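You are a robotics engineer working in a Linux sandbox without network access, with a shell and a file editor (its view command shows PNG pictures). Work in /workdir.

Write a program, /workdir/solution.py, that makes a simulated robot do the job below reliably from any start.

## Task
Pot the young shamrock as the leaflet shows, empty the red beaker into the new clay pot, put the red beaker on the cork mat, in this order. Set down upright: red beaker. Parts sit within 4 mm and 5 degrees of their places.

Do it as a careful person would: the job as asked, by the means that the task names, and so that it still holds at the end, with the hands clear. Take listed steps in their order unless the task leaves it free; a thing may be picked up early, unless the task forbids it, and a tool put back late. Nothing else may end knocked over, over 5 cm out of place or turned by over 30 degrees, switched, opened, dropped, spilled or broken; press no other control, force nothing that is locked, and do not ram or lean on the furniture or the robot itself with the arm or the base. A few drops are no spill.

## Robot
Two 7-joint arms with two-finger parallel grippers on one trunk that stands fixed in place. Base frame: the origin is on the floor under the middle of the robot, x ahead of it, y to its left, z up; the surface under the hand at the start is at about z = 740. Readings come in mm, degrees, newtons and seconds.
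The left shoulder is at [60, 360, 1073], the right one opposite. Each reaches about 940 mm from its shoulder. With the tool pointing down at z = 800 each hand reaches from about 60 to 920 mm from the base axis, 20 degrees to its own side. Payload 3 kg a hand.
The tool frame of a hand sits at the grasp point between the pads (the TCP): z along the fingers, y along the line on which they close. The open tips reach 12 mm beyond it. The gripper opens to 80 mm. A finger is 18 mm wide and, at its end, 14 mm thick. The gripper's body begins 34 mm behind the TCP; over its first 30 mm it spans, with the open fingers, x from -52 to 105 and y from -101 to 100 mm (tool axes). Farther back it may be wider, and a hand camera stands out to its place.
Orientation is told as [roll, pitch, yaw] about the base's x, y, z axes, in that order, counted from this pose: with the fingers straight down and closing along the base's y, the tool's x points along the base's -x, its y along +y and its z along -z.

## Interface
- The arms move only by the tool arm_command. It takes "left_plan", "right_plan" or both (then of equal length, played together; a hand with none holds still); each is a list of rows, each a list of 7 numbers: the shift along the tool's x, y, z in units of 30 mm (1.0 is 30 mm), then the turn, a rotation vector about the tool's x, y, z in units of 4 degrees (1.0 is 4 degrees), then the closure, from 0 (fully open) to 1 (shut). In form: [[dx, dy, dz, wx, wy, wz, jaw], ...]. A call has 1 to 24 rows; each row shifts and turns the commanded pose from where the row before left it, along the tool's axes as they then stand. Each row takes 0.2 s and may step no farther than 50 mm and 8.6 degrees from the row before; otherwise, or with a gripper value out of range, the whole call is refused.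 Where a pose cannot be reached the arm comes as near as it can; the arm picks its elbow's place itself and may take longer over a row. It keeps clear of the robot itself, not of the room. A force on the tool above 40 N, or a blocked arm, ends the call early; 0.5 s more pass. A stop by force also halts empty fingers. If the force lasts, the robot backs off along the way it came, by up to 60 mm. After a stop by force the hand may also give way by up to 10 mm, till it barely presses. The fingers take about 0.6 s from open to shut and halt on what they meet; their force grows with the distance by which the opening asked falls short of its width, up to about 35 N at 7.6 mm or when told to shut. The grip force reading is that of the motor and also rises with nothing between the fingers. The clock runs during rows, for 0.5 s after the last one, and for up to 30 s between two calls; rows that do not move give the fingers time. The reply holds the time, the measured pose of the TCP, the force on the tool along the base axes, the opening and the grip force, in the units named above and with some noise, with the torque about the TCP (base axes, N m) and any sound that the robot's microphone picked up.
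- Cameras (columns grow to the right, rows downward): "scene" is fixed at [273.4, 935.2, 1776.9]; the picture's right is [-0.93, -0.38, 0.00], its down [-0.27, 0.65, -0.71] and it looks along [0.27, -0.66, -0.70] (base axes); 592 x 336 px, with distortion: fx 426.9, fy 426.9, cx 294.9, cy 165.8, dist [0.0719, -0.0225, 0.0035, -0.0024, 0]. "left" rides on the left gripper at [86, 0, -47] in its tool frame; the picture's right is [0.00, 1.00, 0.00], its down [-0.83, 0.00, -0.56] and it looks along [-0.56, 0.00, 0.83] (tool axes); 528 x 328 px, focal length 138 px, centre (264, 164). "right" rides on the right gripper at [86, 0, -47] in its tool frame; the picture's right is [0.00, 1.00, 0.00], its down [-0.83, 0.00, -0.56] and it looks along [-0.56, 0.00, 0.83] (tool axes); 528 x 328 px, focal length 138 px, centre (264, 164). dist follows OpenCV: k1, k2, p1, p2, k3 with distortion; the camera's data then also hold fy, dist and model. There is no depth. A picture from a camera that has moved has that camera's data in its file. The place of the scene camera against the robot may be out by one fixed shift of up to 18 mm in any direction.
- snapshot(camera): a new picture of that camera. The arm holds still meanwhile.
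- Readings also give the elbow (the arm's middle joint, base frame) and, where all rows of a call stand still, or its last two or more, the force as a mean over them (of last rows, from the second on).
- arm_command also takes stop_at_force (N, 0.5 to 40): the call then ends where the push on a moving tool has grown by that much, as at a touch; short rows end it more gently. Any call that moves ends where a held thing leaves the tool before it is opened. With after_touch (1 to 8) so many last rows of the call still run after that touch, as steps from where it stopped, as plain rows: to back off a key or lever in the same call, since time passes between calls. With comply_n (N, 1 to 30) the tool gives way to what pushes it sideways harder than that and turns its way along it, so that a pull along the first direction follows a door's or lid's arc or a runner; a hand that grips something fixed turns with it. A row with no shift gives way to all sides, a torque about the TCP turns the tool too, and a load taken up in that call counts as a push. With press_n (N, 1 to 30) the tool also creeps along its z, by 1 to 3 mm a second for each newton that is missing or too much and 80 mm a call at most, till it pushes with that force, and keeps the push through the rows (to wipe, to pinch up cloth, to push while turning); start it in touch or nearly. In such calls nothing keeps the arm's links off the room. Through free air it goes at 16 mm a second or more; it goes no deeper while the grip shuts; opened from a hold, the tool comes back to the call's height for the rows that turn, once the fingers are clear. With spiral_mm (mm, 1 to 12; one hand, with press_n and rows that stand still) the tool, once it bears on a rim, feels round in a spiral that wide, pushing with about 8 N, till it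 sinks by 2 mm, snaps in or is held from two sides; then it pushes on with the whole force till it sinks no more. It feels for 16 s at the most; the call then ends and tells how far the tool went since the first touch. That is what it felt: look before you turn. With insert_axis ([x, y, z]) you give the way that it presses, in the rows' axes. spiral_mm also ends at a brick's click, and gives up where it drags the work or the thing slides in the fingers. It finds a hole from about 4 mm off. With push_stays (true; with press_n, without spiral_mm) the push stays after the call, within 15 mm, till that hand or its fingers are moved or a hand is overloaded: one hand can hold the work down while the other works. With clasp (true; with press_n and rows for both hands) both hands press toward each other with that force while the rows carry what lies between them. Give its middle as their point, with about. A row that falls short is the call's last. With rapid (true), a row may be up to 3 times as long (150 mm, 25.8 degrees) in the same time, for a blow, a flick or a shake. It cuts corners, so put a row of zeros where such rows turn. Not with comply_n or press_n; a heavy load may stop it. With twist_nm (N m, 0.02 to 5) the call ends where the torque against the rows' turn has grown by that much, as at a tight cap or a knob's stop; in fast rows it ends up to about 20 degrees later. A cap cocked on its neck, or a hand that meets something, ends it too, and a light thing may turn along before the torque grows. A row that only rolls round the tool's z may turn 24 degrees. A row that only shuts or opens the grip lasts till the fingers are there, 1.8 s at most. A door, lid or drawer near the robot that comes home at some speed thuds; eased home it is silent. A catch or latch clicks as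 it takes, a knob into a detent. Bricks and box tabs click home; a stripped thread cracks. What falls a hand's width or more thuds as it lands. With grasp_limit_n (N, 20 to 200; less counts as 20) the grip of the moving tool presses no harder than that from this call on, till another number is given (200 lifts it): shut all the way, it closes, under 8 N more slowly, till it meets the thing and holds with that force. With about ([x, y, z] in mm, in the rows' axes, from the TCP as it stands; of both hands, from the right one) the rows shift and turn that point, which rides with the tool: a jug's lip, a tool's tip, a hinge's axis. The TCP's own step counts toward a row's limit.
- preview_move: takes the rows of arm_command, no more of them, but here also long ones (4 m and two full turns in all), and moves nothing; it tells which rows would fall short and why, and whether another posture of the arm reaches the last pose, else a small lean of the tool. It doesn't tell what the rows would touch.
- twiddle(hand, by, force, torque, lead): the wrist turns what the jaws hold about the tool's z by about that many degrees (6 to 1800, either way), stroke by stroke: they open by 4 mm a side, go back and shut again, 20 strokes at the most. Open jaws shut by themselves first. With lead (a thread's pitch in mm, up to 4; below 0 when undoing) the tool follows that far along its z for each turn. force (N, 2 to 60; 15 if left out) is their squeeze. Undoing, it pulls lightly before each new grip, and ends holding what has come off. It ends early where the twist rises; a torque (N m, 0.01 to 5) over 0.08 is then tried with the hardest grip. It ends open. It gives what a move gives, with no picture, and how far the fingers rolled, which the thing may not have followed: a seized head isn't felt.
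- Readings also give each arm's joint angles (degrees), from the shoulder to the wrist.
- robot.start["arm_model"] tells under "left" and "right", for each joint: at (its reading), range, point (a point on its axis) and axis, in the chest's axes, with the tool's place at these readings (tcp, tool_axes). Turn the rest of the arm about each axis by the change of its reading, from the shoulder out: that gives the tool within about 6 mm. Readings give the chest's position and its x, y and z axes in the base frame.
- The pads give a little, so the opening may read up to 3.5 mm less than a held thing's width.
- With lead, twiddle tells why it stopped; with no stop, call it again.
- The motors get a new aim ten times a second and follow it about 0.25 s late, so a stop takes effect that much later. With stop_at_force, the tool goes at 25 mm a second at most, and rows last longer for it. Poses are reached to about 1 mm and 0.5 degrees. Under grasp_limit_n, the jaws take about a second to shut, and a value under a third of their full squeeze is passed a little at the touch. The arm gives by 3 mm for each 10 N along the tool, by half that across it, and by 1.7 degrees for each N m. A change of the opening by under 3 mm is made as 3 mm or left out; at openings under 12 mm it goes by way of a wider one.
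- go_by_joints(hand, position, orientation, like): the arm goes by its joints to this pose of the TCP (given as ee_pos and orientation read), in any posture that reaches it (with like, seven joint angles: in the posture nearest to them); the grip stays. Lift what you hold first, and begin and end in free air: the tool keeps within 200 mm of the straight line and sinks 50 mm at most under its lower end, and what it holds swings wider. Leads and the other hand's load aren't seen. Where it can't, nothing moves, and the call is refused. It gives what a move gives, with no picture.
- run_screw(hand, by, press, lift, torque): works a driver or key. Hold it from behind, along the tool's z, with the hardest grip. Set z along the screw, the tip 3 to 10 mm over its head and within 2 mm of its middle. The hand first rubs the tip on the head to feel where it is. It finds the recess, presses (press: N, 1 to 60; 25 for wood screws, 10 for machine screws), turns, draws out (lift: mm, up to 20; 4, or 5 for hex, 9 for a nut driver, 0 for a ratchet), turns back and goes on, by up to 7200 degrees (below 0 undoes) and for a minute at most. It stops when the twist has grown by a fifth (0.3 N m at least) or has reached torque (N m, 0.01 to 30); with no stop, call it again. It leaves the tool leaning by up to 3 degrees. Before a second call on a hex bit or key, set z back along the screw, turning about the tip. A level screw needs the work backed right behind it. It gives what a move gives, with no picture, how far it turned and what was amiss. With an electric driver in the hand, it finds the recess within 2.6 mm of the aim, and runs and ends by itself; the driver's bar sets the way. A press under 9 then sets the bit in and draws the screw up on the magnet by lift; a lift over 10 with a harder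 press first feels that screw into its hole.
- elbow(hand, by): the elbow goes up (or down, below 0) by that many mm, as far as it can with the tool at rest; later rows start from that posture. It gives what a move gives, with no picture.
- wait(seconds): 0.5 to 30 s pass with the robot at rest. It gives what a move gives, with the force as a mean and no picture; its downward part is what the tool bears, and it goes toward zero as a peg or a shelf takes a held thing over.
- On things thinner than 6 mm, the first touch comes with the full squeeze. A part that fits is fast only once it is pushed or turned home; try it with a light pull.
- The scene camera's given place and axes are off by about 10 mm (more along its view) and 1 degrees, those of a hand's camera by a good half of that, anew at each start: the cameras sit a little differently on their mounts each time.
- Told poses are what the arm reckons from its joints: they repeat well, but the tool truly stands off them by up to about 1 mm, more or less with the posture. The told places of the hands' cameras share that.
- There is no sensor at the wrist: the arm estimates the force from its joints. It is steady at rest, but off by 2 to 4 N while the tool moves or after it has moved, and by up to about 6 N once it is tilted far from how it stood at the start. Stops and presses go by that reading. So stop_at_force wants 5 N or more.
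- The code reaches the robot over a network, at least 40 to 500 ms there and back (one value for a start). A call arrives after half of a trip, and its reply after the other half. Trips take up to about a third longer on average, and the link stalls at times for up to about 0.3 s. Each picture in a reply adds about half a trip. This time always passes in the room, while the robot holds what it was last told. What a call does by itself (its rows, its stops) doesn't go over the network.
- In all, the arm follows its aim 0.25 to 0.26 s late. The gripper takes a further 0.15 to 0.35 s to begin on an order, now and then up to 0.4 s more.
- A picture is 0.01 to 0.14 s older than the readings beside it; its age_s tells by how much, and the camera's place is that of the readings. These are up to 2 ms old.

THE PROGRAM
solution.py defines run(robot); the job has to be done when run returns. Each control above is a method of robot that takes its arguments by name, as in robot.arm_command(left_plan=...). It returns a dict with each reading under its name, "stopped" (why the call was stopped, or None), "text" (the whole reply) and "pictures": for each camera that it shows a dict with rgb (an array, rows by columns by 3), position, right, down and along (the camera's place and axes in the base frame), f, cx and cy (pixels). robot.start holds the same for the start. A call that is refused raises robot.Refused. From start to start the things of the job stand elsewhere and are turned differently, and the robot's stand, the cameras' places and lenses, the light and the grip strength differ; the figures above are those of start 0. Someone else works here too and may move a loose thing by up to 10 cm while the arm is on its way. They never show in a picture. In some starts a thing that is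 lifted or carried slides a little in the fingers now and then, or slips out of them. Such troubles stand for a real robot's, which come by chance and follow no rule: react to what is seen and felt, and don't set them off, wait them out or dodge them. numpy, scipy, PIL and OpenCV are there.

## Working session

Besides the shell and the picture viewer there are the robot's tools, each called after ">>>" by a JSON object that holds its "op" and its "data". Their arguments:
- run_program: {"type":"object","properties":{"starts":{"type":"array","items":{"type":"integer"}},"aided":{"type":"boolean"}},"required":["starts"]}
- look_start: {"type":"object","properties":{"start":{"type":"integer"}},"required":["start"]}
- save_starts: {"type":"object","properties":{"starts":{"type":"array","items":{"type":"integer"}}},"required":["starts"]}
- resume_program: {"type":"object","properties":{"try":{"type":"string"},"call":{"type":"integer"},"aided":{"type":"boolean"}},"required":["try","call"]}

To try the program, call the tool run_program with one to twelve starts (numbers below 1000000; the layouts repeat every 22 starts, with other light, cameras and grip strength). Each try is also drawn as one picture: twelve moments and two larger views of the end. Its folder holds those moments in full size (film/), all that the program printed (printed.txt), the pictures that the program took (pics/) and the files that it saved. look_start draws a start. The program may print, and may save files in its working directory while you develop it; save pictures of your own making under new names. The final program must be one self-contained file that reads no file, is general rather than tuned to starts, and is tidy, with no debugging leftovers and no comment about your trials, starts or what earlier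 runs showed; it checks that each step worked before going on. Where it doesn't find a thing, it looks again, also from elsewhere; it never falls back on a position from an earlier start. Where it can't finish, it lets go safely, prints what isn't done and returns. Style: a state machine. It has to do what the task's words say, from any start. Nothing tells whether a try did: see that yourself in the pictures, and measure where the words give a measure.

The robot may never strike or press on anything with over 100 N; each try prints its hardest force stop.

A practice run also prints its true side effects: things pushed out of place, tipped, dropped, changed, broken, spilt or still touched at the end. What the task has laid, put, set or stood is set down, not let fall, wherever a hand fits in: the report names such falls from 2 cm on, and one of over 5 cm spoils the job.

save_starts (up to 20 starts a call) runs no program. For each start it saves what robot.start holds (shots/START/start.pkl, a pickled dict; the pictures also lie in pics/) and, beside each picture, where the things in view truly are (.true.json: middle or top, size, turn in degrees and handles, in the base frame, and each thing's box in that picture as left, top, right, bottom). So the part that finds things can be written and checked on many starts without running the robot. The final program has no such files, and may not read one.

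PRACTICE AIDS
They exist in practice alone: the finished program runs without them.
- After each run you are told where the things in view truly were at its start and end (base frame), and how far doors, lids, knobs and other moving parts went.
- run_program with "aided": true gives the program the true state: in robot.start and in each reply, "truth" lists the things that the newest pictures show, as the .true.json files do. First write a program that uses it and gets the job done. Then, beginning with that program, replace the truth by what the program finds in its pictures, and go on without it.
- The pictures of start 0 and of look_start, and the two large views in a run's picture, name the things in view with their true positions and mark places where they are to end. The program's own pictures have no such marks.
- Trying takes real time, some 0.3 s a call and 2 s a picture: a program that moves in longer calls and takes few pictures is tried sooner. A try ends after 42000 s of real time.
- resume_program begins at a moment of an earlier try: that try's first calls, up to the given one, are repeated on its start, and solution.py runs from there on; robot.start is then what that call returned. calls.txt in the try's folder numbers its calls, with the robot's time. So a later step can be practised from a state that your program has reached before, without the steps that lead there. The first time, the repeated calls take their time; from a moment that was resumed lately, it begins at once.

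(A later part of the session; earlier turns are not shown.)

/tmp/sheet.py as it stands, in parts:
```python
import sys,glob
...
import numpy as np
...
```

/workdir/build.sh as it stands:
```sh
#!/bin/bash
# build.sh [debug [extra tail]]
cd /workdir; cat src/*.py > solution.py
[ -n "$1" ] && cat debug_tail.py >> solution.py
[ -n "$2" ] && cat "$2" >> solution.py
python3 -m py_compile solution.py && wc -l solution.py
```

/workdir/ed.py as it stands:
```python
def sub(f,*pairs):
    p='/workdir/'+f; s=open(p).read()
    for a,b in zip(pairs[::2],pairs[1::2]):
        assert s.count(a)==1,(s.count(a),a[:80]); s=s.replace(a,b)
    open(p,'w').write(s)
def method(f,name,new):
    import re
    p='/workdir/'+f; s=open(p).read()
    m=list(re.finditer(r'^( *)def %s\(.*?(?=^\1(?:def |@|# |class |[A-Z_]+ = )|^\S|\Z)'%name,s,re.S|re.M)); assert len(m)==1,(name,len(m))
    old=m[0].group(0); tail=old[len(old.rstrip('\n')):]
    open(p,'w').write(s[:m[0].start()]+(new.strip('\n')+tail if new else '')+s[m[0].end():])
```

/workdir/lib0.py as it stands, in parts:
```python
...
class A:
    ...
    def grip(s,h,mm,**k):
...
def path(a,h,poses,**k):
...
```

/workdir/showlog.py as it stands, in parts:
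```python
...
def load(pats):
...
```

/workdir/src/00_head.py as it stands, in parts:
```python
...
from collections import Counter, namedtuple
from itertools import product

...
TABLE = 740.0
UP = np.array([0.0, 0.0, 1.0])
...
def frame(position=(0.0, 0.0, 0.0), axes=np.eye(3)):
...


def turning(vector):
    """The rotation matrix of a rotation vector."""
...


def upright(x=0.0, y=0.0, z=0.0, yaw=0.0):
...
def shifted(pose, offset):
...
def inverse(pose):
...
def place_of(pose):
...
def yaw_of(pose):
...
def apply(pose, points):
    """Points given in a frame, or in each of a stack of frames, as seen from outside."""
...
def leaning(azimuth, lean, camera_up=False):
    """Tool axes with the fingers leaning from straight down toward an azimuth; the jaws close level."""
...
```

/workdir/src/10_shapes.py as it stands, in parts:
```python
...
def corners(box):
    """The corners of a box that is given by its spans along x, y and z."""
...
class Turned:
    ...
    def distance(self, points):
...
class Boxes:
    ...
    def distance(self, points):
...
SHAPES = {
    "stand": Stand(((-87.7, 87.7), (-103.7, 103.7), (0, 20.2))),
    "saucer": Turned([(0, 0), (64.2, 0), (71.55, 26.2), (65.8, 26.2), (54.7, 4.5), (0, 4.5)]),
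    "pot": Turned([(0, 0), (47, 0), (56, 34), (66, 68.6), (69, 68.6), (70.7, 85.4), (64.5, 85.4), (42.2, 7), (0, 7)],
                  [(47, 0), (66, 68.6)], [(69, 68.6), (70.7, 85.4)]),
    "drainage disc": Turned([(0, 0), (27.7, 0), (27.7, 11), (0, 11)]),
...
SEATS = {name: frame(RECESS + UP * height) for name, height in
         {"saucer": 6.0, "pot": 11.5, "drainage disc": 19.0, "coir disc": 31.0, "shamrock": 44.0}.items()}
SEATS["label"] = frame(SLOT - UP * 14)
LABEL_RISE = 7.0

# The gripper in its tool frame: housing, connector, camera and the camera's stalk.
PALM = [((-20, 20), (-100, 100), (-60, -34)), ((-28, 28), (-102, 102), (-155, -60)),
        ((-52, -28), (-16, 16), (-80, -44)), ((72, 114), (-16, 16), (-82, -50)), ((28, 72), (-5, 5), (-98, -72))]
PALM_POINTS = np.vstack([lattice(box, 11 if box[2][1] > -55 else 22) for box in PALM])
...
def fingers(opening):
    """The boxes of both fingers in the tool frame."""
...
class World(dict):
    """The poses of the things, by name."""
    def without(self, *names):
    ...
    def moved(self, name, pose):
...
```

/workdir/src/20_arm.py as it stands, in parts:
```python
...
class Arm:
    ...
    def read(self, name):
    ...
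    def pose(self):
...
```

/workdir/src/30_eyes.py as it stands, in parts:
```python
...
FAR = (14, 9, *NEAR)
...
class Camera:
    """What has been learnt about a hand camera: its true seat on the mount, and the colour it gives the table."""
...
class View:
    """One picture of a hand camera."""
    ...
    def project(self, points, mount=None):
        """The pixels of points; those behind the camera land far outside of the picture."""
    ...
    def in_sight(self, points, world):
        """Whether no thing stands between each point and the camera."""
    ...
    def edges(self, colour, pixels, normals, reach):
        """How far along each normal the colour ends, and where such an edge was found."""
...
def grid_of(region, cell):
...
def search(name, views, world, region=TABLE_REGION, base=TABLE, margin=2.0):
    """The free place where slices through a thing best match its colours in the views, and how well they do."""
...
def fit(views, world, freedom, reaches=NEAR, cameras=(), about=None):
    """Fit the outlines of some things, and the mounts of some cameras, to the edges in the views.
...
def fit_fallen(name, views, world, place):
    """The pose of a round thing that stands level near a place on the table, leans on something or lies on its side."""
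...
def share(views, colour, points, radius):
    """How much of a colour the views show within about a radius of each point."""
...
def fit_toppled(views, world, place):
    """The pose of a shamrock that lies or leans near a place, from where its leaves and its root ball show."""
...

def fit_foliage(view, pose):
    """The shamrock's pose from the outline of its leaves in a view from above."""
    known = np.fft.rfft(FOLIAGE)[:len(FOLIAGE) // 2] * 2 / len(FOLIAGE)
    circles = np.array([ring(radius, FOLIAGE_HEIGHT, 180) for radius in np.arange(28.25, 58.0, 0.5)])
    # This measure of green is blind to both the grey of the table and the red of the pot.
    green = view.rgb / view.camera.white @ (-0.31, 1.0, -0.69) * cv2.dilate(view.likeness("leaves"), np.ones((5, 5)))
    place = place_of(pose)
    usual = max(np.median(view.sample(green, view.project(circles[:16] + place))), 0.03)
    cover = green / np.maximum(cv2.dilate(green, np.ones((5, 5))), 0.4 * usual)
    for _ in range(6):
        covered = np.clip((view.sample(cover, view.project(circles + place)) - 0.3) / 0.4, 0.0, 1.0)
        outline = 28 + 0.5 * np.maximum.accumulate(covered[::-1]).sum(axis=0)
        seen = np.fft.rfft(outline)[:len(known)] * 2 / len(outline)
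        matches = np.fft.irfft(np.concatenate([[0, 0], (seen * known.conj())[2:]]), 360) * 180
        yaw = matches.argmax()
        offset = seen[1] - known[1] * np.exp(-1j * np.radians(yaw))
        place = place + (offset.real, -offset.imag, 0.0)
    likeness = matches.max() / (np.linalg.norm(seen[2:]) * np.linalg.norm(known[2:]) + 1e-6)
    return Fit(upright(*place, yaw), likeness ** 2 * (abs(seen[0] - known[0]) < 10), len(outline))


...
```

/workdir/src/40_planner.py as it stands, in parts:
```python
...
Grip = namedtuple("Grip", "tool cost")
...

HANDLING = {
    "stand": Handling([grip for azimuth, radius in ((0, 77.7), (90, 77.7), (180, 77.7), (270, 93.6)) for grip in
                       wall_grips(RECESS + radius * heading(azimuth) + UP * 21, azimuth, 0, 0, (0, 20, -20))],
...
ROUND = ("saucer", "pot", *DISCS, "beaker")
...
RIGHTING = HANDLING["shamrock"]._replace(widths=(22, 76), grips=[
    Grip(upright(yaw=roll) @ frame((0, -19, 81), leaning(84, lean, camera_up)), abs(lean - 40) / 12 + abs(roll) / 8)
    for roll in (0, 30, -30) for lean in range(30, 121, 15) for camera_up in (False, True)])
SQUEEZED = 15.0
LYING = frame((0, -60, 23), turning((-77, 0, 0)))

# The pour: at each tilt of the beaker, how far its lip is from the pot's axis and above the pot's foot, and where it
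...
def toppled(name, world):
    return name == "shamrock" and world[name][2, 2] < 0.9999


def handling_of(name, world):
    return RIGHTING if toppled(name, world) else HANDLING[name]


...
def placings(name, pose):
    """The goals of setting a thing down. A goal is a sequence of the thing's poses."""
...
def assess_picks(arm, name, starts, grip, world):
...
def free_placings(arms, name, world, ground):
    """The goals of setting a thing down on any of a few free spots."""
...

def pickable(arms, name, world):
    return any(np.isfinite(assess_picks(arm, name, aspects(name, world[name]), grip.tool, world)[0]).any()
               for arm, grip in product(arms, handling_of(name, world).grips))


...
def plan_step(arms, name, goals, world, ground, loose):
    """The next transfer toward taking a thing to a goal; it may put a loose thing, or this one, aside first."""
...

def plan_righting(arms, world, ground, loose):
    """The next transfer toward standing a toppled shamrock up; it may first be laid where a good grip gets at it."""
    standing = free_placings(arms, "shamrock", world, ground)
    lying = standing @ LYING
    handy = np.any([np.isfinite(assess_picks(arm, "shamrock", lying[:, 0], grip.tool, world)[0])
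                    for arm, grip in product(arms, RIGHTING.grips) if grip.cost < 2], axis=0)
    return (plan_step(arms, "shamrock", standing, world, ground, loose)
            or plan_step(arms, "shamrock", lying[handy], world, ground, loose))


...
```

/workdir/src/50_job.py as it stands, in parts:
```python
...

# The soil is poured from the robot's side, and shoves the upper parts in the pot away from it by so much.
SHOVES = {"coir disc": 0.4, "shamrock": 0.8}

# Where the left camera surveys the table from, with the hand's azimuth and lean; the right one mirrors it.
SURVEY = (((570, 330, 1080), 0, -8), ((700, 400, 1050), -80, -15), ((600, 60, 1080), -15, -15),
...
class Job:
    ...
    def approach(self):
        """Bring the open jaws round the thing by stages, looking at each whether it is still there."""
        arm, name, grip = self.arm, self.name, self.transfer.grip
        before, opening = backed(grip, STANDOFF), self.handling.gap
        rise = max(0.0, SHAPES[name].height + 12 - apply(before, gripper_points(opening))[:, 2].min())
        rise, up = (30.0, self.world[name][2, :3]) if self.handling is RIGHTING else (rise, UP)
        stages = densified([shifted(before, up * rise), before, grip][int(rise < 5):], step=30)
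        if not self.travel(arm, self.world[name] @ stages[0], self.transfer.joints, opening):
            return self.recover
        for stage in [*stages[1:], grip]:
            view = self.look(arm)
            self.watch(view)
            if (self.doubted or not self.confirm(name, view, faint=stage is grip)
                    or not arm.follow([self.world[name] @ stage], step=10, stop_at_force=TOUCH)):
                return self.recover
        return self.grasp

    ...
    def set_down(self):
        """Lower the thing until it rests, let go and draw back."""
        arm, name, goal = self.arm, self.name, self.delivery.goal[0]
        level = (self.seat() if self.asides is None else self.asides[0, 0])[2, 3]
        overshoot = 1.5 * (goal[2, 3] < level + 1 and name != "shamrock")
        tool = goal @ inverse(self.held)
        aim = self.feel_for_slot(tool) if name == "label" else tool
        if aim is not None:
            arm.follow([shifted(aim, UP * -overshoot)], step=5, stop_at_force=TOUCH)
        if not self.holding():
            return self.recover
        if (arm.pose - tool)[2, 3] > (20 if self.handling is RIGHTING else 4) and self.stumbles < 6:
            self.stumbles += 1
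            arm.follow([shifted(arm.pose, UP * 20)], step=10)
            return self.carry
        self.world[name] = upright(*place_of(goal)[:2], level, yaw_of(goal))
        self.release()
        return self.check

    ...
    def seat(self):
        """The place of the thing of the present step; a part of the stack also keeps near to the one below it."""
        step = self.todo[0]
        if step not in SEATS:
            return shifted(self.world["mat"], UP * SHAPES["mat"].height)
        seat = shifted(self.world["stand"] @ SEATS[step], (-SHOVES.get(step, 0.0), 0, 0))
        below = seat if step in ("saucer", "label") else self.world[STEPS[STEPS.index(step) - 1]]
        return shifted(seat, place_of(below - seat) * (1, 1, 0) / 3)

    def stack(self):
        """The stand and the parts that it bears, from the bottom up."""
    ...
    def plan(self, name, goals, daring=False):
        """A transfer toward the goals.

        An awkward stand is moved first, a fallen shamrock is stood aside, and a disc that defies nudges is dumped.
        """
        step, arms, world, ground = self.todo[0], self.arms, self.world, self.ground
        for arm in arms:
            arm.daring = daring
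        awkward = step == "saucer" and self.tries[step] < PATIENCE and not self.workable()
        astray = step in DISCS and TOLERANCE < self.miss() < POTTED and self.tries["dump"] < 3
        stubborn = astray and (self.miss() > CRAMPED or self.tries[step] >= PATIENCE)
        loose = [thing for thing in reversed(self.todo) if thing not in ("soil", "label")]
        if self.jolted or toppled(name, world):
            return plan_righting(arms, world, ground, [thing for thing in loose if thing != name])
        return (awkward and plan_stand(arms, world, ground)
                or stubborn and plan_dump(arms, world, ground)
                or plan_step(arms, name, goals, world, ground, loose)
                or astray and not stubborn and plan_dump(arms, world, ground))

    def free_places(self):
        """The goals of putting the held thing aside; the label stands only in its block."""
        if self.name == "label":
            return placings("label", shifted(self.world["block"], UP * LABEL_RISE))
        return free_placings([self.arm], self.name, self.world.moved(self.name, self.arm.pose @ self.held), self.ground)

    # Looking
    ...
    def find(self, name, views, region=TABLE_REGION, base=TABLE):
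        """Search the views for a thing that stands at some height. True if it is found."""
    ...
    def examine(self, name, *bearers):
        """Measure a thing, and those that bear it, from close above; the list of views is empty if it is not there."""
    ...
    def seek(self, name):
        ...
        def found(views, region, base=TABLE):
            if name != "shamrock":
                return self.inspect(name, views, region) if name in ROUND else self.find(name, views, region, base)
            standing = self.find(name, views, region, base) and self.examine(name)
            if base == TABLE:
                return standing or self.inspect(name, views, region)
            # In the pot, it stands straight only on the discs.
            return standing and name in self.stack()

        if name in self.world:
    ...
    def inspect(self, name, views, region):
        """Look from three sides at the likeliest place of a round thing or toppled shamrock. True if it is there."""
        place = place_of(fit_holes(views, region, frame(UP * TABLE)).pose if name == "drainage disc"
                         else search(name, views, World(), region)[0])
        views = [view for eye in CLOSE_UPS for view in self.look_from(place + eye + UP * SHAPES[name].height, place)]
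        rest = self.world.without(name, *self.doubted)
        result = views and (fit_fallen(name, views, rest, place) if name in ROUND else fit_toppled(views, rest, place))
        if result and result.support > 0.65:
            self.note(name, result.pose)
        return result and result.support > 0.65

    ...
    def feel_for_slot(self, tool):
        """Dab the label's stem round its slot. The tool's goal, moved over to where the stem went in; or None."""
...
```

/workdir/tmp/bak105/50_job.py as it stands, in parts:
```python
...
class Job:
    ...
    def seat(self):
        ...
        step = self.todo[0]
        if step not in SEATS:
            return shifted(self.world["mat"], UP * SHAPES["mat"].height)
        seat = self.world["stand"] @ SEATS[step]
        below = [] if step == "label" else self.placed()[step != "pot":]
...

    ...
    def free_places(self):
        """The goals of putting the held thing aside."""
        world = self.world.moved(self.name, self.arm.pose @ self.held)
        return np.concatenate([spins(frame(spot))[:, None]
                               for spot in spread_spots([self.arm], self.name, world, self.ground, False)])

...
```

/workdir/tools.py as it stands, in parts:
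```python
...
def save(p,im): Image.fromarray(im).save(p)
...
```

```bash
cd /workdir; python3 - <<'E'
import re,glob,collections
N=collections.Counter()
for f in sorted(glob.glob('runs/*/log.txt')):
    r=f.split('/')[1]
    if int(r[:3])<105: continue
    L=open(f).read().split('\n'); cur=None
    for i,l in enumerate(L):
        m=re.search(r'choose == (.*?): (.*) (left|right) grip(\d+)',l)
        if m: cur=(m[1][:4],m[2],int(m[4]))
        if cur and cur[1]=='label':
            if 'grasp open' in l: N[cur]+=1
            if 'left the tool' in l and '173' not in r: print(r,cur); print('\n'.join(x[:150] for x in L[i-4:i+14]))
print(sorted(N.items()))
E
cat /tmp/x_slip.py; cat /tmp/xf.sh; cat /tmp/lf.sh; cat mkresume.py; ls runs/173_start2010 | tr '\n' ' '
```

```text
143_start350 ('labe', 'label', 4)
624.3 #282 confirm v92 label True s1.00/118 e(0.8,1.0,-0.3 y0) 
627.1 #284 confirm v93 label True s1.00/138 e(0.9,0.8,-0.3 y0) 
633.2 #288 weigh_up v94 True o55.1 priore(1.1,0.3,0.5 y0) s0.94/123 e(1.6,0.6,0.1 y0 t1/0) 
633.2 #288 grasp open 55.1 -> carry intool [ 1.4 -0.1  0.3] 
643.4 #290    STOP arm_command stopped in row 19 (left hand): the held thing left the tool; the commanded pose is now the
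643.4 #290    TEXT heard heard: thud [   0.   70.   48.   39.  -37.   85. -115.]
643.4 #290 carry -> recover 
645.2 #291    MOVED label [839.0, 94.0, 764.0] [ 46.  10. -22.] yaw 28.0 tilt 90 arm_command tcp [-39.  10. 166.] -> [-39.  10. 166.]
650.5 #293    TEXT left   row 1 (row 1: the arm is stretched; short by 5.0 mm and 0.0 degrees) [  14.   65.    9.   29.   -2.   90. -125.]
660.6 #299 find v96 label False 0.49 s0.35/83 e(-33.9,-5.6,40.2 y179 t0/90) 
660.6 #299 find v96 label False 0.61 s0.48/82 e(-22.4,-10.1,26.7 y-175 t0/90) 
704.9 #321 find v106 label False 0.41 s0.22/367 e(-20.8,-16.3,26.7 y174 t0/90) 
704.9 #321 seek v106 label False e(-84.8,-0.5,40.2 y-11 t0/90) 
710.8 #323 END todo ['label', 'soil', 'soil', 'beaker'] [] sauc (1.4,-0.8) z746 tilt0 pot (-0.8,-0.4) z752 tilt0 drai (-1.0,1.0) z759 tilt0 coir (-1.4

[(('coir', 'label', 0), 11), (('coir', 'label', 3), 11), (('coir', 'label', 4), 3), (('coir', 'label', 5), 2), (('coir', 'label', 7), 14), (('coir', 'label', 8), 26), (('drai', 'label', 5), 11), (('drai', 'label', 7), 12), (('drai', 'label', 8), 6), (('labe', 'label', 0), 53), (('labe', 'label', 1), 1), (('labe', 'label', 3), 10), (('labe', 'label', 4), 35)]
import random as _rd
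WHO=("saucer","pot","drainage disc","coir disc"); LAST="shamrock"; TIMES=4
def HOOK(job,S):
    rng=_rd.Random(int(abs(S.start.get('left_ee_pos',[1])[0]*1000))); left=Counter({k:TIMES for k in WHO}); st={'at':None}
    for arm in job.arms:
        def mk(arm):
            cmd=arm.command
            def command(rows,**o):
                k=job.name
                if job.held is None or arm.closure!=1 or not left[k] or job.asides is not None or not job.delivery or job.delivery.goal.shape[0]>1 or len(rows)<6 or not st.get('on'): return cmd(rows,**o)
                if st['at'] is None:
                    P=place_of(np.concatenate([[arm.pose@job.held],job.delivery.path,job.delivery.goal])); L=np.linalg.norm(np.diff(P,axis=0),axis=1).sum(); st['at']=rng.uniform(.3,.95)*L; st['L']=L; st['f']=st['at']/L
                for i,r in enumerate(rows):
                    st['at']-=30*np.linalg.norm(r[:3])
                    if st['at']<0:
                        w=1-(arm.opening+14)/80; rows=[list(x) for x in rows[:i+2]]
                        for x in rows[max(0,i-2):]: x[6]=w
                        cmd(rows); cmd([[0.]*6+[w]]*3); arm.slipped=True; arm.readings['stopped']='slip'; left[k]-=1; job.tries.clear(); job.alarms.clear(); st['at']=None
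                        S.wait(seconds=2.); t=S.T[k]; S.log('SLIP',k,'f%.2f'%st['f'],'from z%.0f'%(arm.pose@job.held)[2,3],'went %.0f'%np.linalg.norm((t['centre']-place_of(arm.pose@job.held))[:2]),t['centre'],S.miss(k)); return
                return cmd(rows,**o)
            arm.command=command
        mk(arm)
    ca=job.carry
    def carry():
        job.delivery=None; st['on']=True; return ca()
    carry.__name__='carry'; job.carry=carry
    ch=job.choose
    def choose():
        st['on']=False; st['at']=None
        if job.todo[0]==LAST: job.todo=[]; return None
        try: return ch()
        except Stuck as e: return skip(e)
    choose.__name__='choose'; job.choose=choose
    def skip(e):
        S.log('FAIL',job.todo[0],e,S.T[job.todo[0]]['centre'],S.miss(job.todo[0]))
        if job.todo[0] not in DISCS: raise e
        k=job.todo.pop(0); job.world[k]=job.world['stand']@SEATS[k]; job.doubted.clear(); return job.choose
    lo=job.locate
    def locate():
        try: return lo()
        except Stuck as e: return skip(e)
    locate.__name__='locate'; job.locate=locate
AFTER=False
#!/bin/bash
# xf.sh RUN 'settings'
cd /workdir; L=$(grep -n -m1 "== shamrock" runs/$1/log.txt); n=${L%%:*}; V=$(head -$n runs/$1/log.txt | grep -o " v[0-9]* " | tail -1 | tr -dc 0-9); echo "$L"
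(python3 mkresume.py $1 $V shamrock; echo "STUB=0;SEED=1;N=20;LIMIT=650;SPAN=(.3,1);$2"; cat /tmp/x_f.py) > /tmp/tail.py; ./build.sh debug /tmp/tail.py
#!/bin/bash
grep -v "confirm\|weigh_up\|^ *$\|watch\|survey\|REL\|carry -> rec\|thud" $(ls -d /workdir/runs/*/ | tail -${1:-1} | head -1)log.txt | grep -v "seek.*True\|SEEN\|examine.*True\|find v" | sed -E 's/^ *[0-9.]+ //; s/TRUEMISS //; s/shamrock/S/g; s/ intool.*//; s/\(.s cpu\)//; s/arm_command //; s/array//; s/ tcp .*//; s/stopped in row.*\): //' | cut -c1-120
# mkresume.py run view first_todo -> prints tail that restores the job's state
import sys,pickle,glob,lib0
run,i,first=sys.argv[1],int(sys.argv[2]),sys.argv[3]; cams={}
for k in range(1,i+1):
    d=pickle.load(open('/workdir/runs/%s/v%03d.pkl'%(run,k),'rb')); cams[d['side']]=(d['mount'],d['white'])
    if k==11: g=d['world']
for k in range(i+1,200):
    if all(c[1] is not None for c in cams.values()): break
    e=pickle.load(open('/workdir/runs/%s/v%03d.pkl'%(run,k),'rb'))
    if cams[e['side']][1] is None: cams[e['side']]=(e['mount'],e['white'])
st=dict(cams={k:(m.tolist(),w.tolist()) for k,(m,w) in cams.items()},world={k:p.tolist() for k,p in d['world'].items()},g={k:p.tolist() for k,p in g.items()},side=d['side'],truth=d['truth'])
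print('STATE=%r\nFIRST=%r\nMODEL=%r'%(st,first,lib0.MODEL))
print('''
_J=Job.__init__
def _init(self,robot):
    robot.start.setdefault('arm_model',MODEL); robot.start.setdefault('chest position',[0,0,1072.9]); robot.start.setdefault('chest axes',np.eye(3).tolist())
    _J(self,robot); robot.T.update(STATE['truth'])
    if 'left_ee_pos' not in self.readings: self.readings.update(robot.wait(seconds=.5))
    for a in self.arms:
        self.cameras[a].mount,self.cameras[a].white=map(np.array,STATE['cams'][a.side])
        if a.side==STATE['side']: self.arm=a
    self.world=World({k:np.array(p) for k,p in STATE['world'].items()}); self.todo=self.todo[self.todo.index(FIRST):]
    self.ground=cv2.convexHull(np.vstack([apply(np.array(p),SHAPES[n].skin)[:,:2] for n,p in STATE['g'].items()]).astype(np.float32))
    self.survey=lambda:self.choose
Job.__init__=_init
''')
calls.txt film film.png log.txt pics printed.txt solution.py v001.pkl v002.pkl v003.pkl v004.pkl v005.pkl v006.pkl v007.pkl v008.pkl v009.pkl v010.pkl v011.pkl v012.pkl v013.pkl v014.pkl v015.pkl v016.pkl v017.pkl v018.pkl v019.pkl v020.pkl v021.pkl v022.pkl v023.pkl v024.pkl v025.pkl v026.pkl v027.pkl v028.pkl v029.pkl v030.pkl v031.pkl v032.pkl v033.pkl v034.pkl v035.pkl v036.pkl v037.pkl v038.pkl v039.pkl v040.pkl v041.pkl v042.pkl v043.pkl v044.pkl v045.pkl v046.pkl v047.pkl v048.pkl v049.pkl 
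```

```bash
cd /workdir; ls runs/173_start2010/pics/*.png | xargs -n1 basename | tail -28 | tr '\n' ' '; python3 /tmp/sheet.py 173_start2010 cols=3 s=1 -19 -18 -15 -13 -12 -11
```

```text
083_left.png 086_left.png 093_left.png 096_left.png 098_left.png 100_left.png 105_left.png 107_left.png 119_left.png 125_left.png 127_left.png 129_left.png 134_left.png 138_left.png 140_left.png 151_left.png 153_left.png 156_left.png 158_left.png 160_left.png 162_left.png 164_left.png 167_left.png 171_right.png 173_right.png 175_right.png 178_right.png 180_right.png 
```

View /workdir/tmp/a.png

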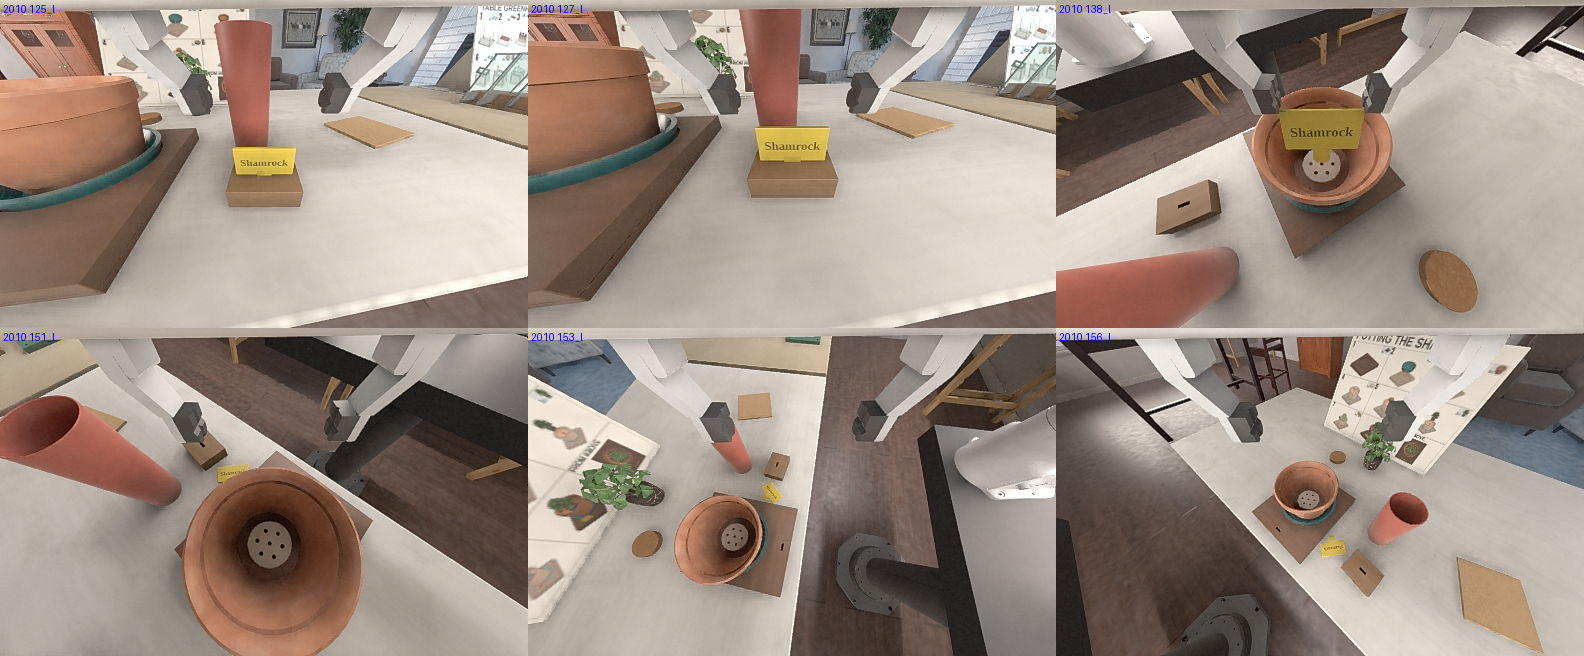

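```bash
cd /workdir; cat > /tmp/back.py <<'E'
import sys,pickle,glob; sys.path.insert(0,'/workdir')
from PIL import Image
exec(''.join(open(f).read() for f in sorted(glob.glob('/workdir/src/*.py'))))
out=[]
for f in sorted(glob.glob('runs/173_*/v*.pkl')):
    d=pickle.load(open(f,'rb')); t=d['truth'].get('label')
    if not t or t['tilt']>3 or d['load']: continue
    P=upright(*t['centre'],t['yaw']); e=apply(inverse(P),place_of(d['told'])[None])[0]
    if e[1]<=0: continue
    cam=Camera(); v=View(dict(rgb=d['rgb'],right=d['told'][:3,0],down=d['told'][:3,1],along=d['told'][:3,2],f=d['f'],cx=d['c'][0]+.5,cy=d['c'][1]+.5),cam,d['tool'],d['opening'])
    px=v.project(np.array([t['centre']],float)+UP*7)[0]
    if 30<px[0]<498 and 30<px[1]<298 and v.in_sight(np.array([t['centre']],float)+UP*7,World(d['world']).without('label'))[0]:
        out.append((e[1]/np.linalg.norm(e)**3,f,px,d['rgb']))
out.sort(key=lambda o:-o[0]); W=Image.new('RGB',(6*240,240))
for k,(s,f,px,rgb) in enumerate(out[:6]):
    print(f); W.paste(Image.fromarray(rgb).crop((int(px[0])-30,int(px[1])-30,int(px[0])+30,int(px[1])+30)).resize((240,240),Image.BICUBIC).rotate(180),(k*240,0))
W.save('tmp/a.png')
E
python3 /tmp/back.py
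```

```text
runs/173_start2020/v066.pkl
runs/173_start2020/v065.pkl
runs/173_start2020/v064.pkl
runs/173_start2020/v063.pkl
runs/173_start2020/v055.pkl
runs/173_start2020/v018.pkl
```

View /workdir/tmp/a.png

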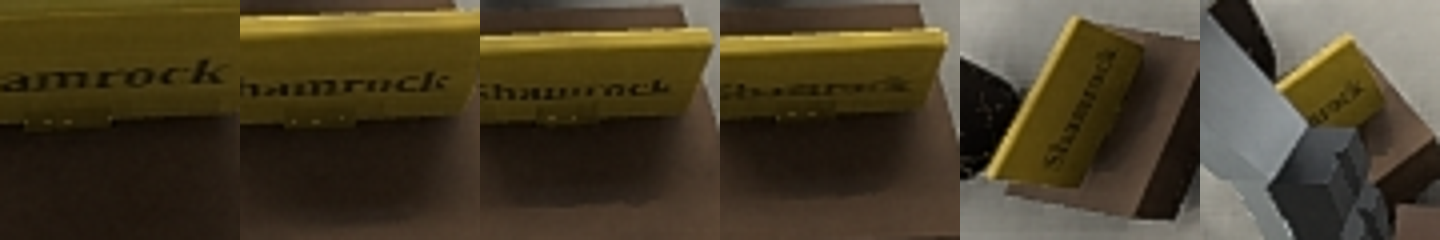

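```bash
cd /workdir; python3 - <<'E'
import re,glob,collections
S=collections.defaultdict(list); N=collections.Counter()
for f in sorted(glob.glob('runs/*/log.txt')):
    r=f.split('/')[1]
    if int(r[:3])<105 or int(r[:3]) in (126,127,128,129) or 157<int(r[:3])<173: continue
    L=open(f).read().split('\n'); cur=None
    for i,l in enumerate(L):
        m=re.search(r'choose == (.*?): (.*) (left|right) grip(\d+)',l)
        if m: cur=(m[2][:4],int(m[4]) if m[2]=='label' else 0); first=True
        if 'grasp open' in l and cur: N[cur]+=1
        m=re.search(r'weigh_up v\d+ True o\S+ priore\((.*?),(.*?),(-?[\d.]+)',l)
        if m and cur and abs(float(m[3]))>2.5 and cur[0]!='sham': S[cur].append('%s:%s'%(r[9:],m[3]))
        if 'left the tool' in l and cur: S[cur].append('%s:OUT'%r[9:])
for k in sorted(N): print(k,N[k],' '.join(S[k]))
E
```

```text
('beak', 0) 208 311:2.7 313:-8.3 313:-9.1 313:-19.3 313:-19.3 317:-11.0 317:-18.9 323:-11.4 323:-5.5 323:-5.8 324:-9.9 327:3.3 327:-9.8 327:-11.3 327:3.1 327:-15.2 327:-14.4 327:-2.9 327:-17.2 327:-2.8 327:2.6 327:3.0 327:-20.3 327:-3.6 327:-8.4 327:-12.7 327:2.6 327:-13.5 327:-2.6 327:3.8 327:-21.8 327:-4.4 327:-8.6 327:-8.3 327:-5.6 327:-6.9 327:-4.9 327:-10.0 327:-7.3 327:-10.1 327:-10.4 327:-3.4 328:-9.2 328:-9.0 328:-8.2 328:-9.0 328:-3.9 327:2.6 327:2.6 327:-7.0 327:-5.9 334:-3.9 335:2.6 337:-3.8 337:-3.1 337:4.8 337:4.8 337:4.4 337:4.7 337:5.5 337:-7.6 337:-7.8 338:-4.5 340:2.9 340:3.0 344:4.8 344:-7.0 350:-9.1 350:-8.6 1004:-2.7 1013:-5.2 1013:-3.1 1013:3.9 1013:2.6 1013:3.3 1013:3.1 1013:-4.6 1013:-9.1 1004:7.3 1004:-7.0 1004:3.6 1004:-9.9 1013:3.6 1013:-6.0 334:3.7 338:-8.2 344:5.2 344:6.9 344:-4.4 350:5.1 350:-6.8 350:-3.7 1004:3.3 1004:-8.3 350:3.6 372:10.3 372:-4.1 374:2.6 382:3.9 426:3.0 1024:-4.7 1004:5.2 1004:4.5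 1004:4.7 1004:6.9 1004:2.7 1024:3.2 1024:3.6 1033:-12.4 1033:-3.8 344:2.8 344:-4.1 372:2.8 372:4.7 372:3.1 372:4.5 382:2.8 426:2.7 338:-7.5 382:-4.9 404:-3.5 404:4.6 426:21.3 426:12.4 1050:2.8 382:4.3 382:4.6 382:4.1 382:-6.6 382:-3.0 2007:4.1 2007:3.4 2007:-2.8
('coir', 0) 134 2:OUT 313:OUT 322:OUT 350:4.6 350:OUT 334:OUT 334:2.8 1013:OUT 1013:2.9 338:OUT 334:OUT 334:OUT 2007:OUT 2018:OUT
('drai', 0) 141 2:4.7 313:OUT 322:OUT 334:OUT 1004:OUT 1013:OUT 1014:4.3 1013:OUT 1013:OUT 1013:OUT 338:3.0 327:OUT 350:OUT 374:OUT 1004:3.9 1004:4.2 1013:OUT 350:OUT 338:2.6 448:7.4 2007:OUT 2018:5.3 2020:OUT
('labe', 0) 63 1013:15.1 1013:14.7
('labe', 1) 1 
('labe', 3) 19 317:-2.7 1014:5.3 1014:5.5 1004:3.5 1004:4.3
('labe', 4) 38 350:5.3 350:OUT
('labe', 5) 9 1014:4.8 327:3.2 338:4.1 2010:7.0 2010:OUT
('labe', 7) 19 327:5.1 327:3.2
('labe', 8) 31 334:2.7 334:8.6 334:6.0 334:4.8 334:5.6 334:5.4 334:6.0 334:5.6
('pot', 0) 122 2:9.3 2:-7.7 319:9.1 319:OUT 319:OUT 322:6.8 325:3.7 335:9.5 345:OUT 351:2.7 1013:4.8 1013:6.1 327:3.2 372:5.7 404:6.6 1024:15.1 1033:7.5 344:5.4 404:13.1 404:14.1 404:12.8 2011:12.2 2011:2.8 2018:5.3 2020:OUT
('sauc', 0) 111 2:3.0 2:6.8 6:7.1 311:2.6 317:2.8 313:5.5 322:5.9 325:2.6 328:2.7 330:3.0 335:3.3 1014:OUT 1014:3.1 1014:6.5 344:3.1 350:4.6 338:2.9 373:2.6 404:3.9 1013:4.0 1024:OUT 1028:3.3 382:OUT 1028:2.9 1050:8.2 382:7.7 2007:2.6 2007:OUT 2018:2.7 2018:OUT 2018:2.6 2020:3.3
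('sham', 0) 163 317:OUT 350:OUT 327:OUT 338:OUT 382:OUT 404:OUT 338:OUT 350:OUT 382:OUT
('stan', 0) 40 6:OUT 328:OUT 350:15.0 350:OUT
```

```bash
cd /workdir
python3 - <<'E'
import sys; sys.path.insert(0,'/workdir')
from ed import *
sub('src/50_job.py','''# The soil is poured from the robot's side, and shoves the upper parts in the pot away from it by so much.
SHOVES = {"coir disc": 0.4, "shamrock": 0.8}

''','')
sub('src/50_job.py','seat = shifted(self.world["stand"] @ SEATS[step], (-SHOVES.get(step, 0.0), 0, 0))','seat = self.world["stand"] @ SEATS[step]')
E
mkdir -p tmp/bak174; cp src/*.py tmp/bak174/
python3 - <<'E'
import sys; sys.path.insert(0,'/workdir')
from ed import *
sub('src/10_shapes.py','''LABEL_RISE = 7.0
''','''LABEL_RISE = 7.0

# The poses of the things that can topple, as they lie round a point on the table.
LYING = {"shamrock": frame((0, -60, 23), turning((-77, 0, 0))), "label": frame((0, -27, 2), turning((-90, 0, 0)))}
''')
sub('src/30_eyes.py','''def fit_foliage(''','''def fit_label(views, world, place):
    """The pose of the label where it lies or leans near a place. Its faces are alike: the upper one is its front."""
    def fitted(pose, play):
        return fit(views, world.moved("label", pose), {"label": (20, 20, 20, play, 20, play)}, FAR)["label"]

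    points = place + grid_of([(-60, 61), (-60, 61), (2, 45)], 3.0).reshape(-1, 3)
    middle = frame(points[share(views, "label", points, 25).argmax()])
    flat, leant = (max((fitted(middle @ upright(yaw=yaw) @ LYING["label"], play) for yaw in range(0, 360, 30)),
                       key=lambda each: each.support) for play in (0, 20))
    result = flat if flat.support > leant.support - 0.1 else leant
    gap = world.distance(apply(result.pose, SHAPES["label"].skin)).min()
    return result._replace(pose=shifted(result.pose, UP * -gap))


def fit_foliage(''')
E
cat > /tmp/fl.py <<'E'
import sys,pickle,glob,time; sys.path.insert(0,'/workdir')
exec(''.join(open(f).read() for f in sorted(glob.glob('/workdir/src/*.py'))))
def load(run,k):
    d=pickle.load(open('/workdir/runs/%s/v%03d.pkl'%(run,k),'rb')); cam=Camera(); cam.mount,cam.white=d['mount'],d['white']
    v=View(dict(rgb=d['rgb'],right=d['told'][:3,0],down=d['told'][:3,1],along=d['told'][:3,2],f=d['f'],cx=d['c'][0]+.5,cy=d['c'][1]+.5),cam,d['tool'],d['opening'],World(d['load'])); v.d=d
    return v
if __name__=='__main__':
    V=[load(sys.argv[1],int(k)) for k in sys.argv[2:]]; t=V[-1].d['truth']['label']; w=World(V[-1].d['world']).without('label')
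    t0=time.time(); r=fit_label(V,w,np.array([*t['centre'][:2],740.])+(20,10,0))
    print(t['centre'],t['yaw'],t['tilt'],'fit',np.round(apply(r.pose,UP[None]*21.7)[0],1),'yaw %.0f'%yaw_of(r.pose),'tilt %.1f'%np.degrees(np.arccos(r.pose[2,2])),'s%.2f/%d'%(r.support,r.count),'%.1fs'%(time.time()-t0),'in stand',np.round(apply(inverse(w['stand']),np.array([t['centre']]))))
E
python3 /tmp/fl.py 173_start2010 37 38 39;python3 /tmp/fl.py 173_start2010 38 39 40 41 42 43; python3 /tmp/fl.py 143_start350 95 96;  python3 /tmp/fl.py 143_start350 95 96 98 99 100
```

```text
Traceback (most recent call last):
  File "/tmp/fl.py", line 9, in <module>
    t0=time.time(); r=fit_label(V,w,np.array([*t['centre'][:2],740.])+(20,10,0))
                      ~~~~~~~~~^^^^^^^^^^^^^^^^^^^^^^^^^^^^^^^^^^^^^^^^^^^^^^^^^
  File "<string>", line 806, in fit_label
  File "<string>", line 806, in <genexpr>
  File "<string>", line 806, in <genexpr>
IndexError: only integers, slices (`:`), ellipsis (`...`), numpy.newaxis (`None`) and integer or boolean arrays are valid indices
Traceback (most recent call last):
  File "/tmp/fl.py", line 9, in <module>
    t0=time.time(); r=fit_label(V,w,np.array([*t['centre'][:2],740.])+(20,10,0))
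                      ~~~~~~~~~^^^^^^^^^^^^^^^^^^^^^^^^^^^^^^^^^^^^^^^^^^^^^^^^^
  File "<string>", line 806, in fit_label
  File "<string>", line 806, in <genexpr>
  File "<string>", line 806, in <genexpr>
IndexError: only integers, slices (`:`), ellipsis (`...`), numpy.newaxis (`None`) and integer or boolean arrays are valid indices
Traceback (most recent call last):
  File "/tmp/fl.py", line 9, in <module>
    t0=time.time(); r=fit_label(V,w,np.array([*t['centre'][:2],740.])+(20,10,0))
                      ~~~~~~~~~^^^^^^^^^^^^^^^^^^^^^^^^^^^^^^^^^^^^^^^^^^^^^^^^^
  File "<string>", line 806, in fit_label
  File "<string>", line 806, in <genexpr>
  File "<string>", line 806, in <genexpr>
IndexError: only integers, slices (`:`), ellipsis (`...`), numpy.newaxis (`None`) and integer or boolean arrays are valid indices
Traceback (most recent call last):
  File "/tmp/fl.py", line 9, in <module>
    t0=time.time(); r=fit_label(V,w,np.array([*t['centre'][:2],740.])+(20,10,0))
                      ~~~~~~~~~^^^^^^^^^^^^^^^^^^^^^^^^^^^^^^^^^^^^^^^^^^^^^^^^^
  File "<string>", line 806, in fit_label
  File "<string>", line 806, in <genexpr>
  File "<string>", line 806, in <genexpr>
IndexError: only integers, slices (`:`), ellipsis (`...`), numpy.newaxis (`None`) and integer or boolean arrays are valid indices
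```

```bash
cd /workdir; python3 - <<'E'
import sys; sys.path.insert(0,'/workdir')
from ed import *
P='src/40_planner.py'; J='src/50_job.py'
sub(P,'''LYING = frame((0, -60, 23), turning((-77, 0, 0)))
''','''
# A fallen label is pinched by its side edges. Only the first grip can stand it in its block.
RAISING = HANDLING["label"]._replace(grips=[edge_grip(40, False, 0)] + [
    edge_grip(lean, camera_up, 2 + abs(lean - 90) / 30)
    for lean in (50, 70, 90, 110, 130) for camera_up in (False, True)])
''')
sub(P,'''HANDLING = {
''','''def edge_grip(lean, camera_up, cost):
    """A pinch across the label that reaches almost to its back face."""
    axes = leaning(90, lean, camera_up)
    return Grip(frame((0, 1.3 - (corners(fingers(0)[0]) @ axes[1]).max(), 29 - 14 * axes[2, 2]), axes), cost)


HANDLING = {
''')
sub(P,'''    return name == "shamrock" and world[name][2, 2] < 0.9999
''','''    return name in LYING and world[name][2, 2] < 0.9999
''')
sub(P,'''    return RIGHTING if toppled(name, world) else HANDLING[name]
''','''    return (RAISING if name == "label" else RIGHTING) if toppled(name, world) else HANDLING[name]
''')
sub(P,'''def pickable(''','''def aside_placings(arms, name, world, ground):
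    """The goals of standing a thing aside; the label stands only in its block."""
    if name == "label":
        return placings(name, shifted(world["block"], UP * LABEL_RISE))
    return free_placings(arms, name, world, ground)


def pickable(''')
sub(P,'''def plan_righting(arms, world, ground, loose):
    """The next transfer toward standing a toppled shamrock up; it may first be laid where a good grip gets at it."""
    standing = free_placings(arms, "shamrock", world, ground)
    lying = standing @ LYING
    handy = np.any([np.isfinite(assess_picks(arm, "shamrock", lying[:, 0], grip.tool, world)[0])
                    for arm, grip in product(arms, RIGHTING.grips) if grip.cost < 2], axis=0)
    return (plan_step(arms, "shamrock", standing, world, ground, loose)
            or plan_step(arms, "shamrock", lying[handy], world, ground, loose))
''','''def plan_righting(arms, name, world, ground, loose):
    """The next transfer toward standing a toppled thing up; it may first be laid where a good grip gets at it."""
    lying = free_placings(arms, name, world, ground) @ LYING[name]
    handy = np.any([np.isfinite(assess_picks(arm, name, lying[:, 0], grip.tool, world)[0])
                    for arm, grip in product(arms, handling_of(name, world).grips) if grip.cost < 2], axis=0)
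    return (plan_step(arms, name, aside_placings(arms, name, world, ground), world, ground, loose)
            or plan_step(arms, name, lying[handy], world, ground, loose))
''')
sub(J,'return plan_righting(arms, world, ground,','return plan_righting(arms, name, world, ground,')
sub(J,'''        """The goals of putting the held thing aside; the label stands only in its block."""
        if self.name == "label":
            return placings("label", shifted(self.world["block"], UP * LABEL_RISE))
        return free_placings([self.arm], self.name, self.world.moved(self.name, self.arm.pose @ self.held), self.ground)
''','''        """The goals of putting the held thing aside."""
        world = self.world.moved(self.name, self.arm.pose @ self.held)
        return aside_placings([self.arm], self.name, world, self.ground)
''')
sub(J,'''if self.handling is RIGHTING else (rise, UP)''','''if toppled(name, self.world) else (rise, UP)''')
sub(J,'''self.feel_for_slot(tool) if name == "label" else tool''','''self.feel_for_slot(tool) if name == "label" and goal[2, 2] > 0.5 else tool''')
sub(J,'''An awkward stand is moved first, a fallen shamrock is stood aside, and''','''An awkward stand is moved first, what has toppled is stood aside, and''')
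sub(J,'''            if name != "shamrock":
                return self.inspect(name, views, region) if name in ROUND else self.find(name, views, region, base)
            standing = self.find(name, views, region, base) and self.examine(name)
            if base == TABLE:
                return standing or self.inspect(name, views, region)
            # In the pot, it stands straight only on the discs.
            return standing and name in self.stack()
''','''            if name not in LYING:
                return self.inspect(name, views, region) if name in ROUND else self.find(name, views, region, base)
            standing = self.find(name, views, region, base) and self.examine(name)
            if base == TABLE:
                return standing or self.inspect(name, views, region)
            # Higher up, it stands straight only in its seat.
            return standing and name in self.stack()
''')
sub(J,'''        """Look from three sides at the likeliest place of a round thing or toppled shamrock. True if it is there."""''','''        """Look from three sides at the likeliest place of a thing that may have fallen. True if it is there."""''')
sub(J,'''        result = views and (fit_fallen(name, views, rest, place) if name in ROUND else fit_toppled(views, rest, place))
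''','''        fitter = {"shamrock": fit_toppled, "label": fit_label}.get(name, partial(fit_fallen, name))
        result = views and fitter(views, rest, place)
''')
sub('src/00_head.py','from itertools import product','from functools import partial\nfrom itertools import product')
E
python3 /tmp/fl.py 173_start2010 37 38 39;python3 /tmp/fl.py 173_start2010 38 39 40 41 42 43; python3 /tmp/fl.py 143_start350 95 96;  python3 /tmp/fl.py 143_start350 95 96 98 99 100; cat /tmp/x_f.py
```

```text
[614.0, -187.0, 742.0] 138.0 90 fit [ 614.2 -187.3  742. ] yaw 138 tilt 90.0 s0.98/145 2.1s in stand [[115. -26.   2.]]
[614.0, -187.0, 742.0] 138.0 90 fit [ 614.3 -187.3  742. ] yaw 137 tilt 90.0 s0.98/139 3.4s in stand [[115. -26.   2.]]
[885.0, 104.0, 742.0] 138.0 90 fit [885.1 103.5 742. ] yaw 136 tilt 90.0 s0.98/88 1.3s in stand [[ -51. -155.    2.]]
[885.0, 104.0, 742.0] 138.0 90 fit [885.6 103.5 742. ] yaw 137 tilt 90.0 s0.99/200 2.8s in stand [[ -51. -155.    2.]]
import random as _rd
TUFT=dict(fir=17,sec=91,thi=165,fou=235,fif=306); K='shamrock'
def true_pose(L):
    U=[t for t in L if 'tuft' in t['name']]; c=[t for t in L if t['name']=='young shamrock']
    if len(U)<2: return None
    A=[heading(TUFT[t['name'][:3]]+90) for t in U]; R=Rotation.align_vectors([t['axis'] for t in U],A)[0].as_matrix()
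    foot=np.array(c[0]['centre'])-R@UP*23 if c else np.mean([t['pivot']-R@(8.5*heading(TUFT[t['name'][:3]])+UP*48) for t in U],axis=0)
    return frame(foot,R)
def levelled(P):
    z=P[:3,2]; x=unit(np.cross(z,UP)); return frame(place_of(P),np.column_stack([x,np.cross(z,x),z]))
def HOOK(job,S):
    rng=_rd.Random(SEED); st=dict(at=None,left=N,on=False)
    if STUB:
        def inspect(name,views,region,real=job.inspect):
            if name!=K: return real(name,views,region)
            P=true_pose(S.raw); place=apply(P,UP[None]*85)[0] if P is not None else np.array(S.T[K]['centre'],float); place=(place+[rng.gauss(0,12) for _ in range(3)])*(1,1,0)+UP*TABLE; v0=S.views; Q=None
            for eye in CLOSE_UPS:
                job.look_from(place+eye+UP*SHAPES[K].height,place); P=true_pose(S.raw); Q=Q if P is None else P
            S.log('STUB v%d-%d'%(v0+1,S.views),None if Q is None else (np.round(place_of(Q)),'tilt %.0f az %.0f'%(tilt_of(Q),bearing(Q[:3,2]))),'pot dist %.0f'%np.linalg.norm((S.T[K]['centre']-place_of(job.world['pot']))[:2]))
            if Q is None or Q[2,2]>.96: return False
            job.note(K,levelled(Q)); return True
        job.inspect=inspect
    for arm in job.arms:
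        def mk(arm):
            cmd=arm.command
            def command(rows,**o):
                if job.name!=K or job.held is None or arm.closure!=1 or not st['left'] or _time.time()-T0_>LIMIT or job.asides is not None or not job.delivery or len(rows)<6 or not st['on']: return cmd(rows,**o)
                if st['at'] is None:
                    P=place_of(np.concatenate([[arm.pose@job.held],job.delivery.path])); L=np.linalg.norm(np.diff(P,axis=0),axis=1).sum(); st['f']=rng.uniform(*SPAN); st['at']=st['f']*L
                for i,r in enumerate(rows):
                    st['at']-=30*np.linalg.norm(r[:3])
                    if st['at']<0:
                        w=1-(arm.opening+14)/80; rows=[list(x) for x in rows[:i+2]]
                        for x in rows[max(0,i-2):]: x[6]=w
                        cmd(rows); cmd([[0.]*6+[w]]*3); arm.slipped=True; arm.readings['stopped']='slip'; st['left']-=1; job.tries.clear(); job.alarms.clear(); st['at']=None
                        S.wait(seconds=2.); t=S.T[K]; S.log('SLIP f%.2f'%st['f'],'from z%.0f'%(arm.pose@job.held)[2,3],'went %.0f'%np.linalg.norm((t['centre']-place_of(arm.pose@job.held))[:2]),t['centre'],S.miss(K)); return
                return cmd(rows,**o)
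            arm.command=command
        mk(arm)
    ca=job.carry
    def carry():
        job.delivery=None; st['on']=job.name==K and job.todo[0]==K and job.miss()>60; return ca()
    carry.__name__='carry'; job.carry=carry
    ch=job.choose
    def choose():
        st['on']=False; st['at']=None
        if job.todo[0]=='label' and (_time.time()-T0_>LIMIT or not st['left']): job.todo=[]; return None
        if job.todo[0]=='label':
            job.todo.insert(0,K); g=free_placings(job.arms,K,job.world.moved(K,HOME),job.ground); job.transfer=plan_transfer(job.arms,K,g,job.world)
            job.arm,job.name,job.asides,job.handling=job.transfer.arm,K,g,HANDLING[K]; return job.approach
        return ch()
    choose.__name__='choose'; job.choose=choose; HOME=job.world.get(K)
AFTER=False; T0_=_time.time()
```

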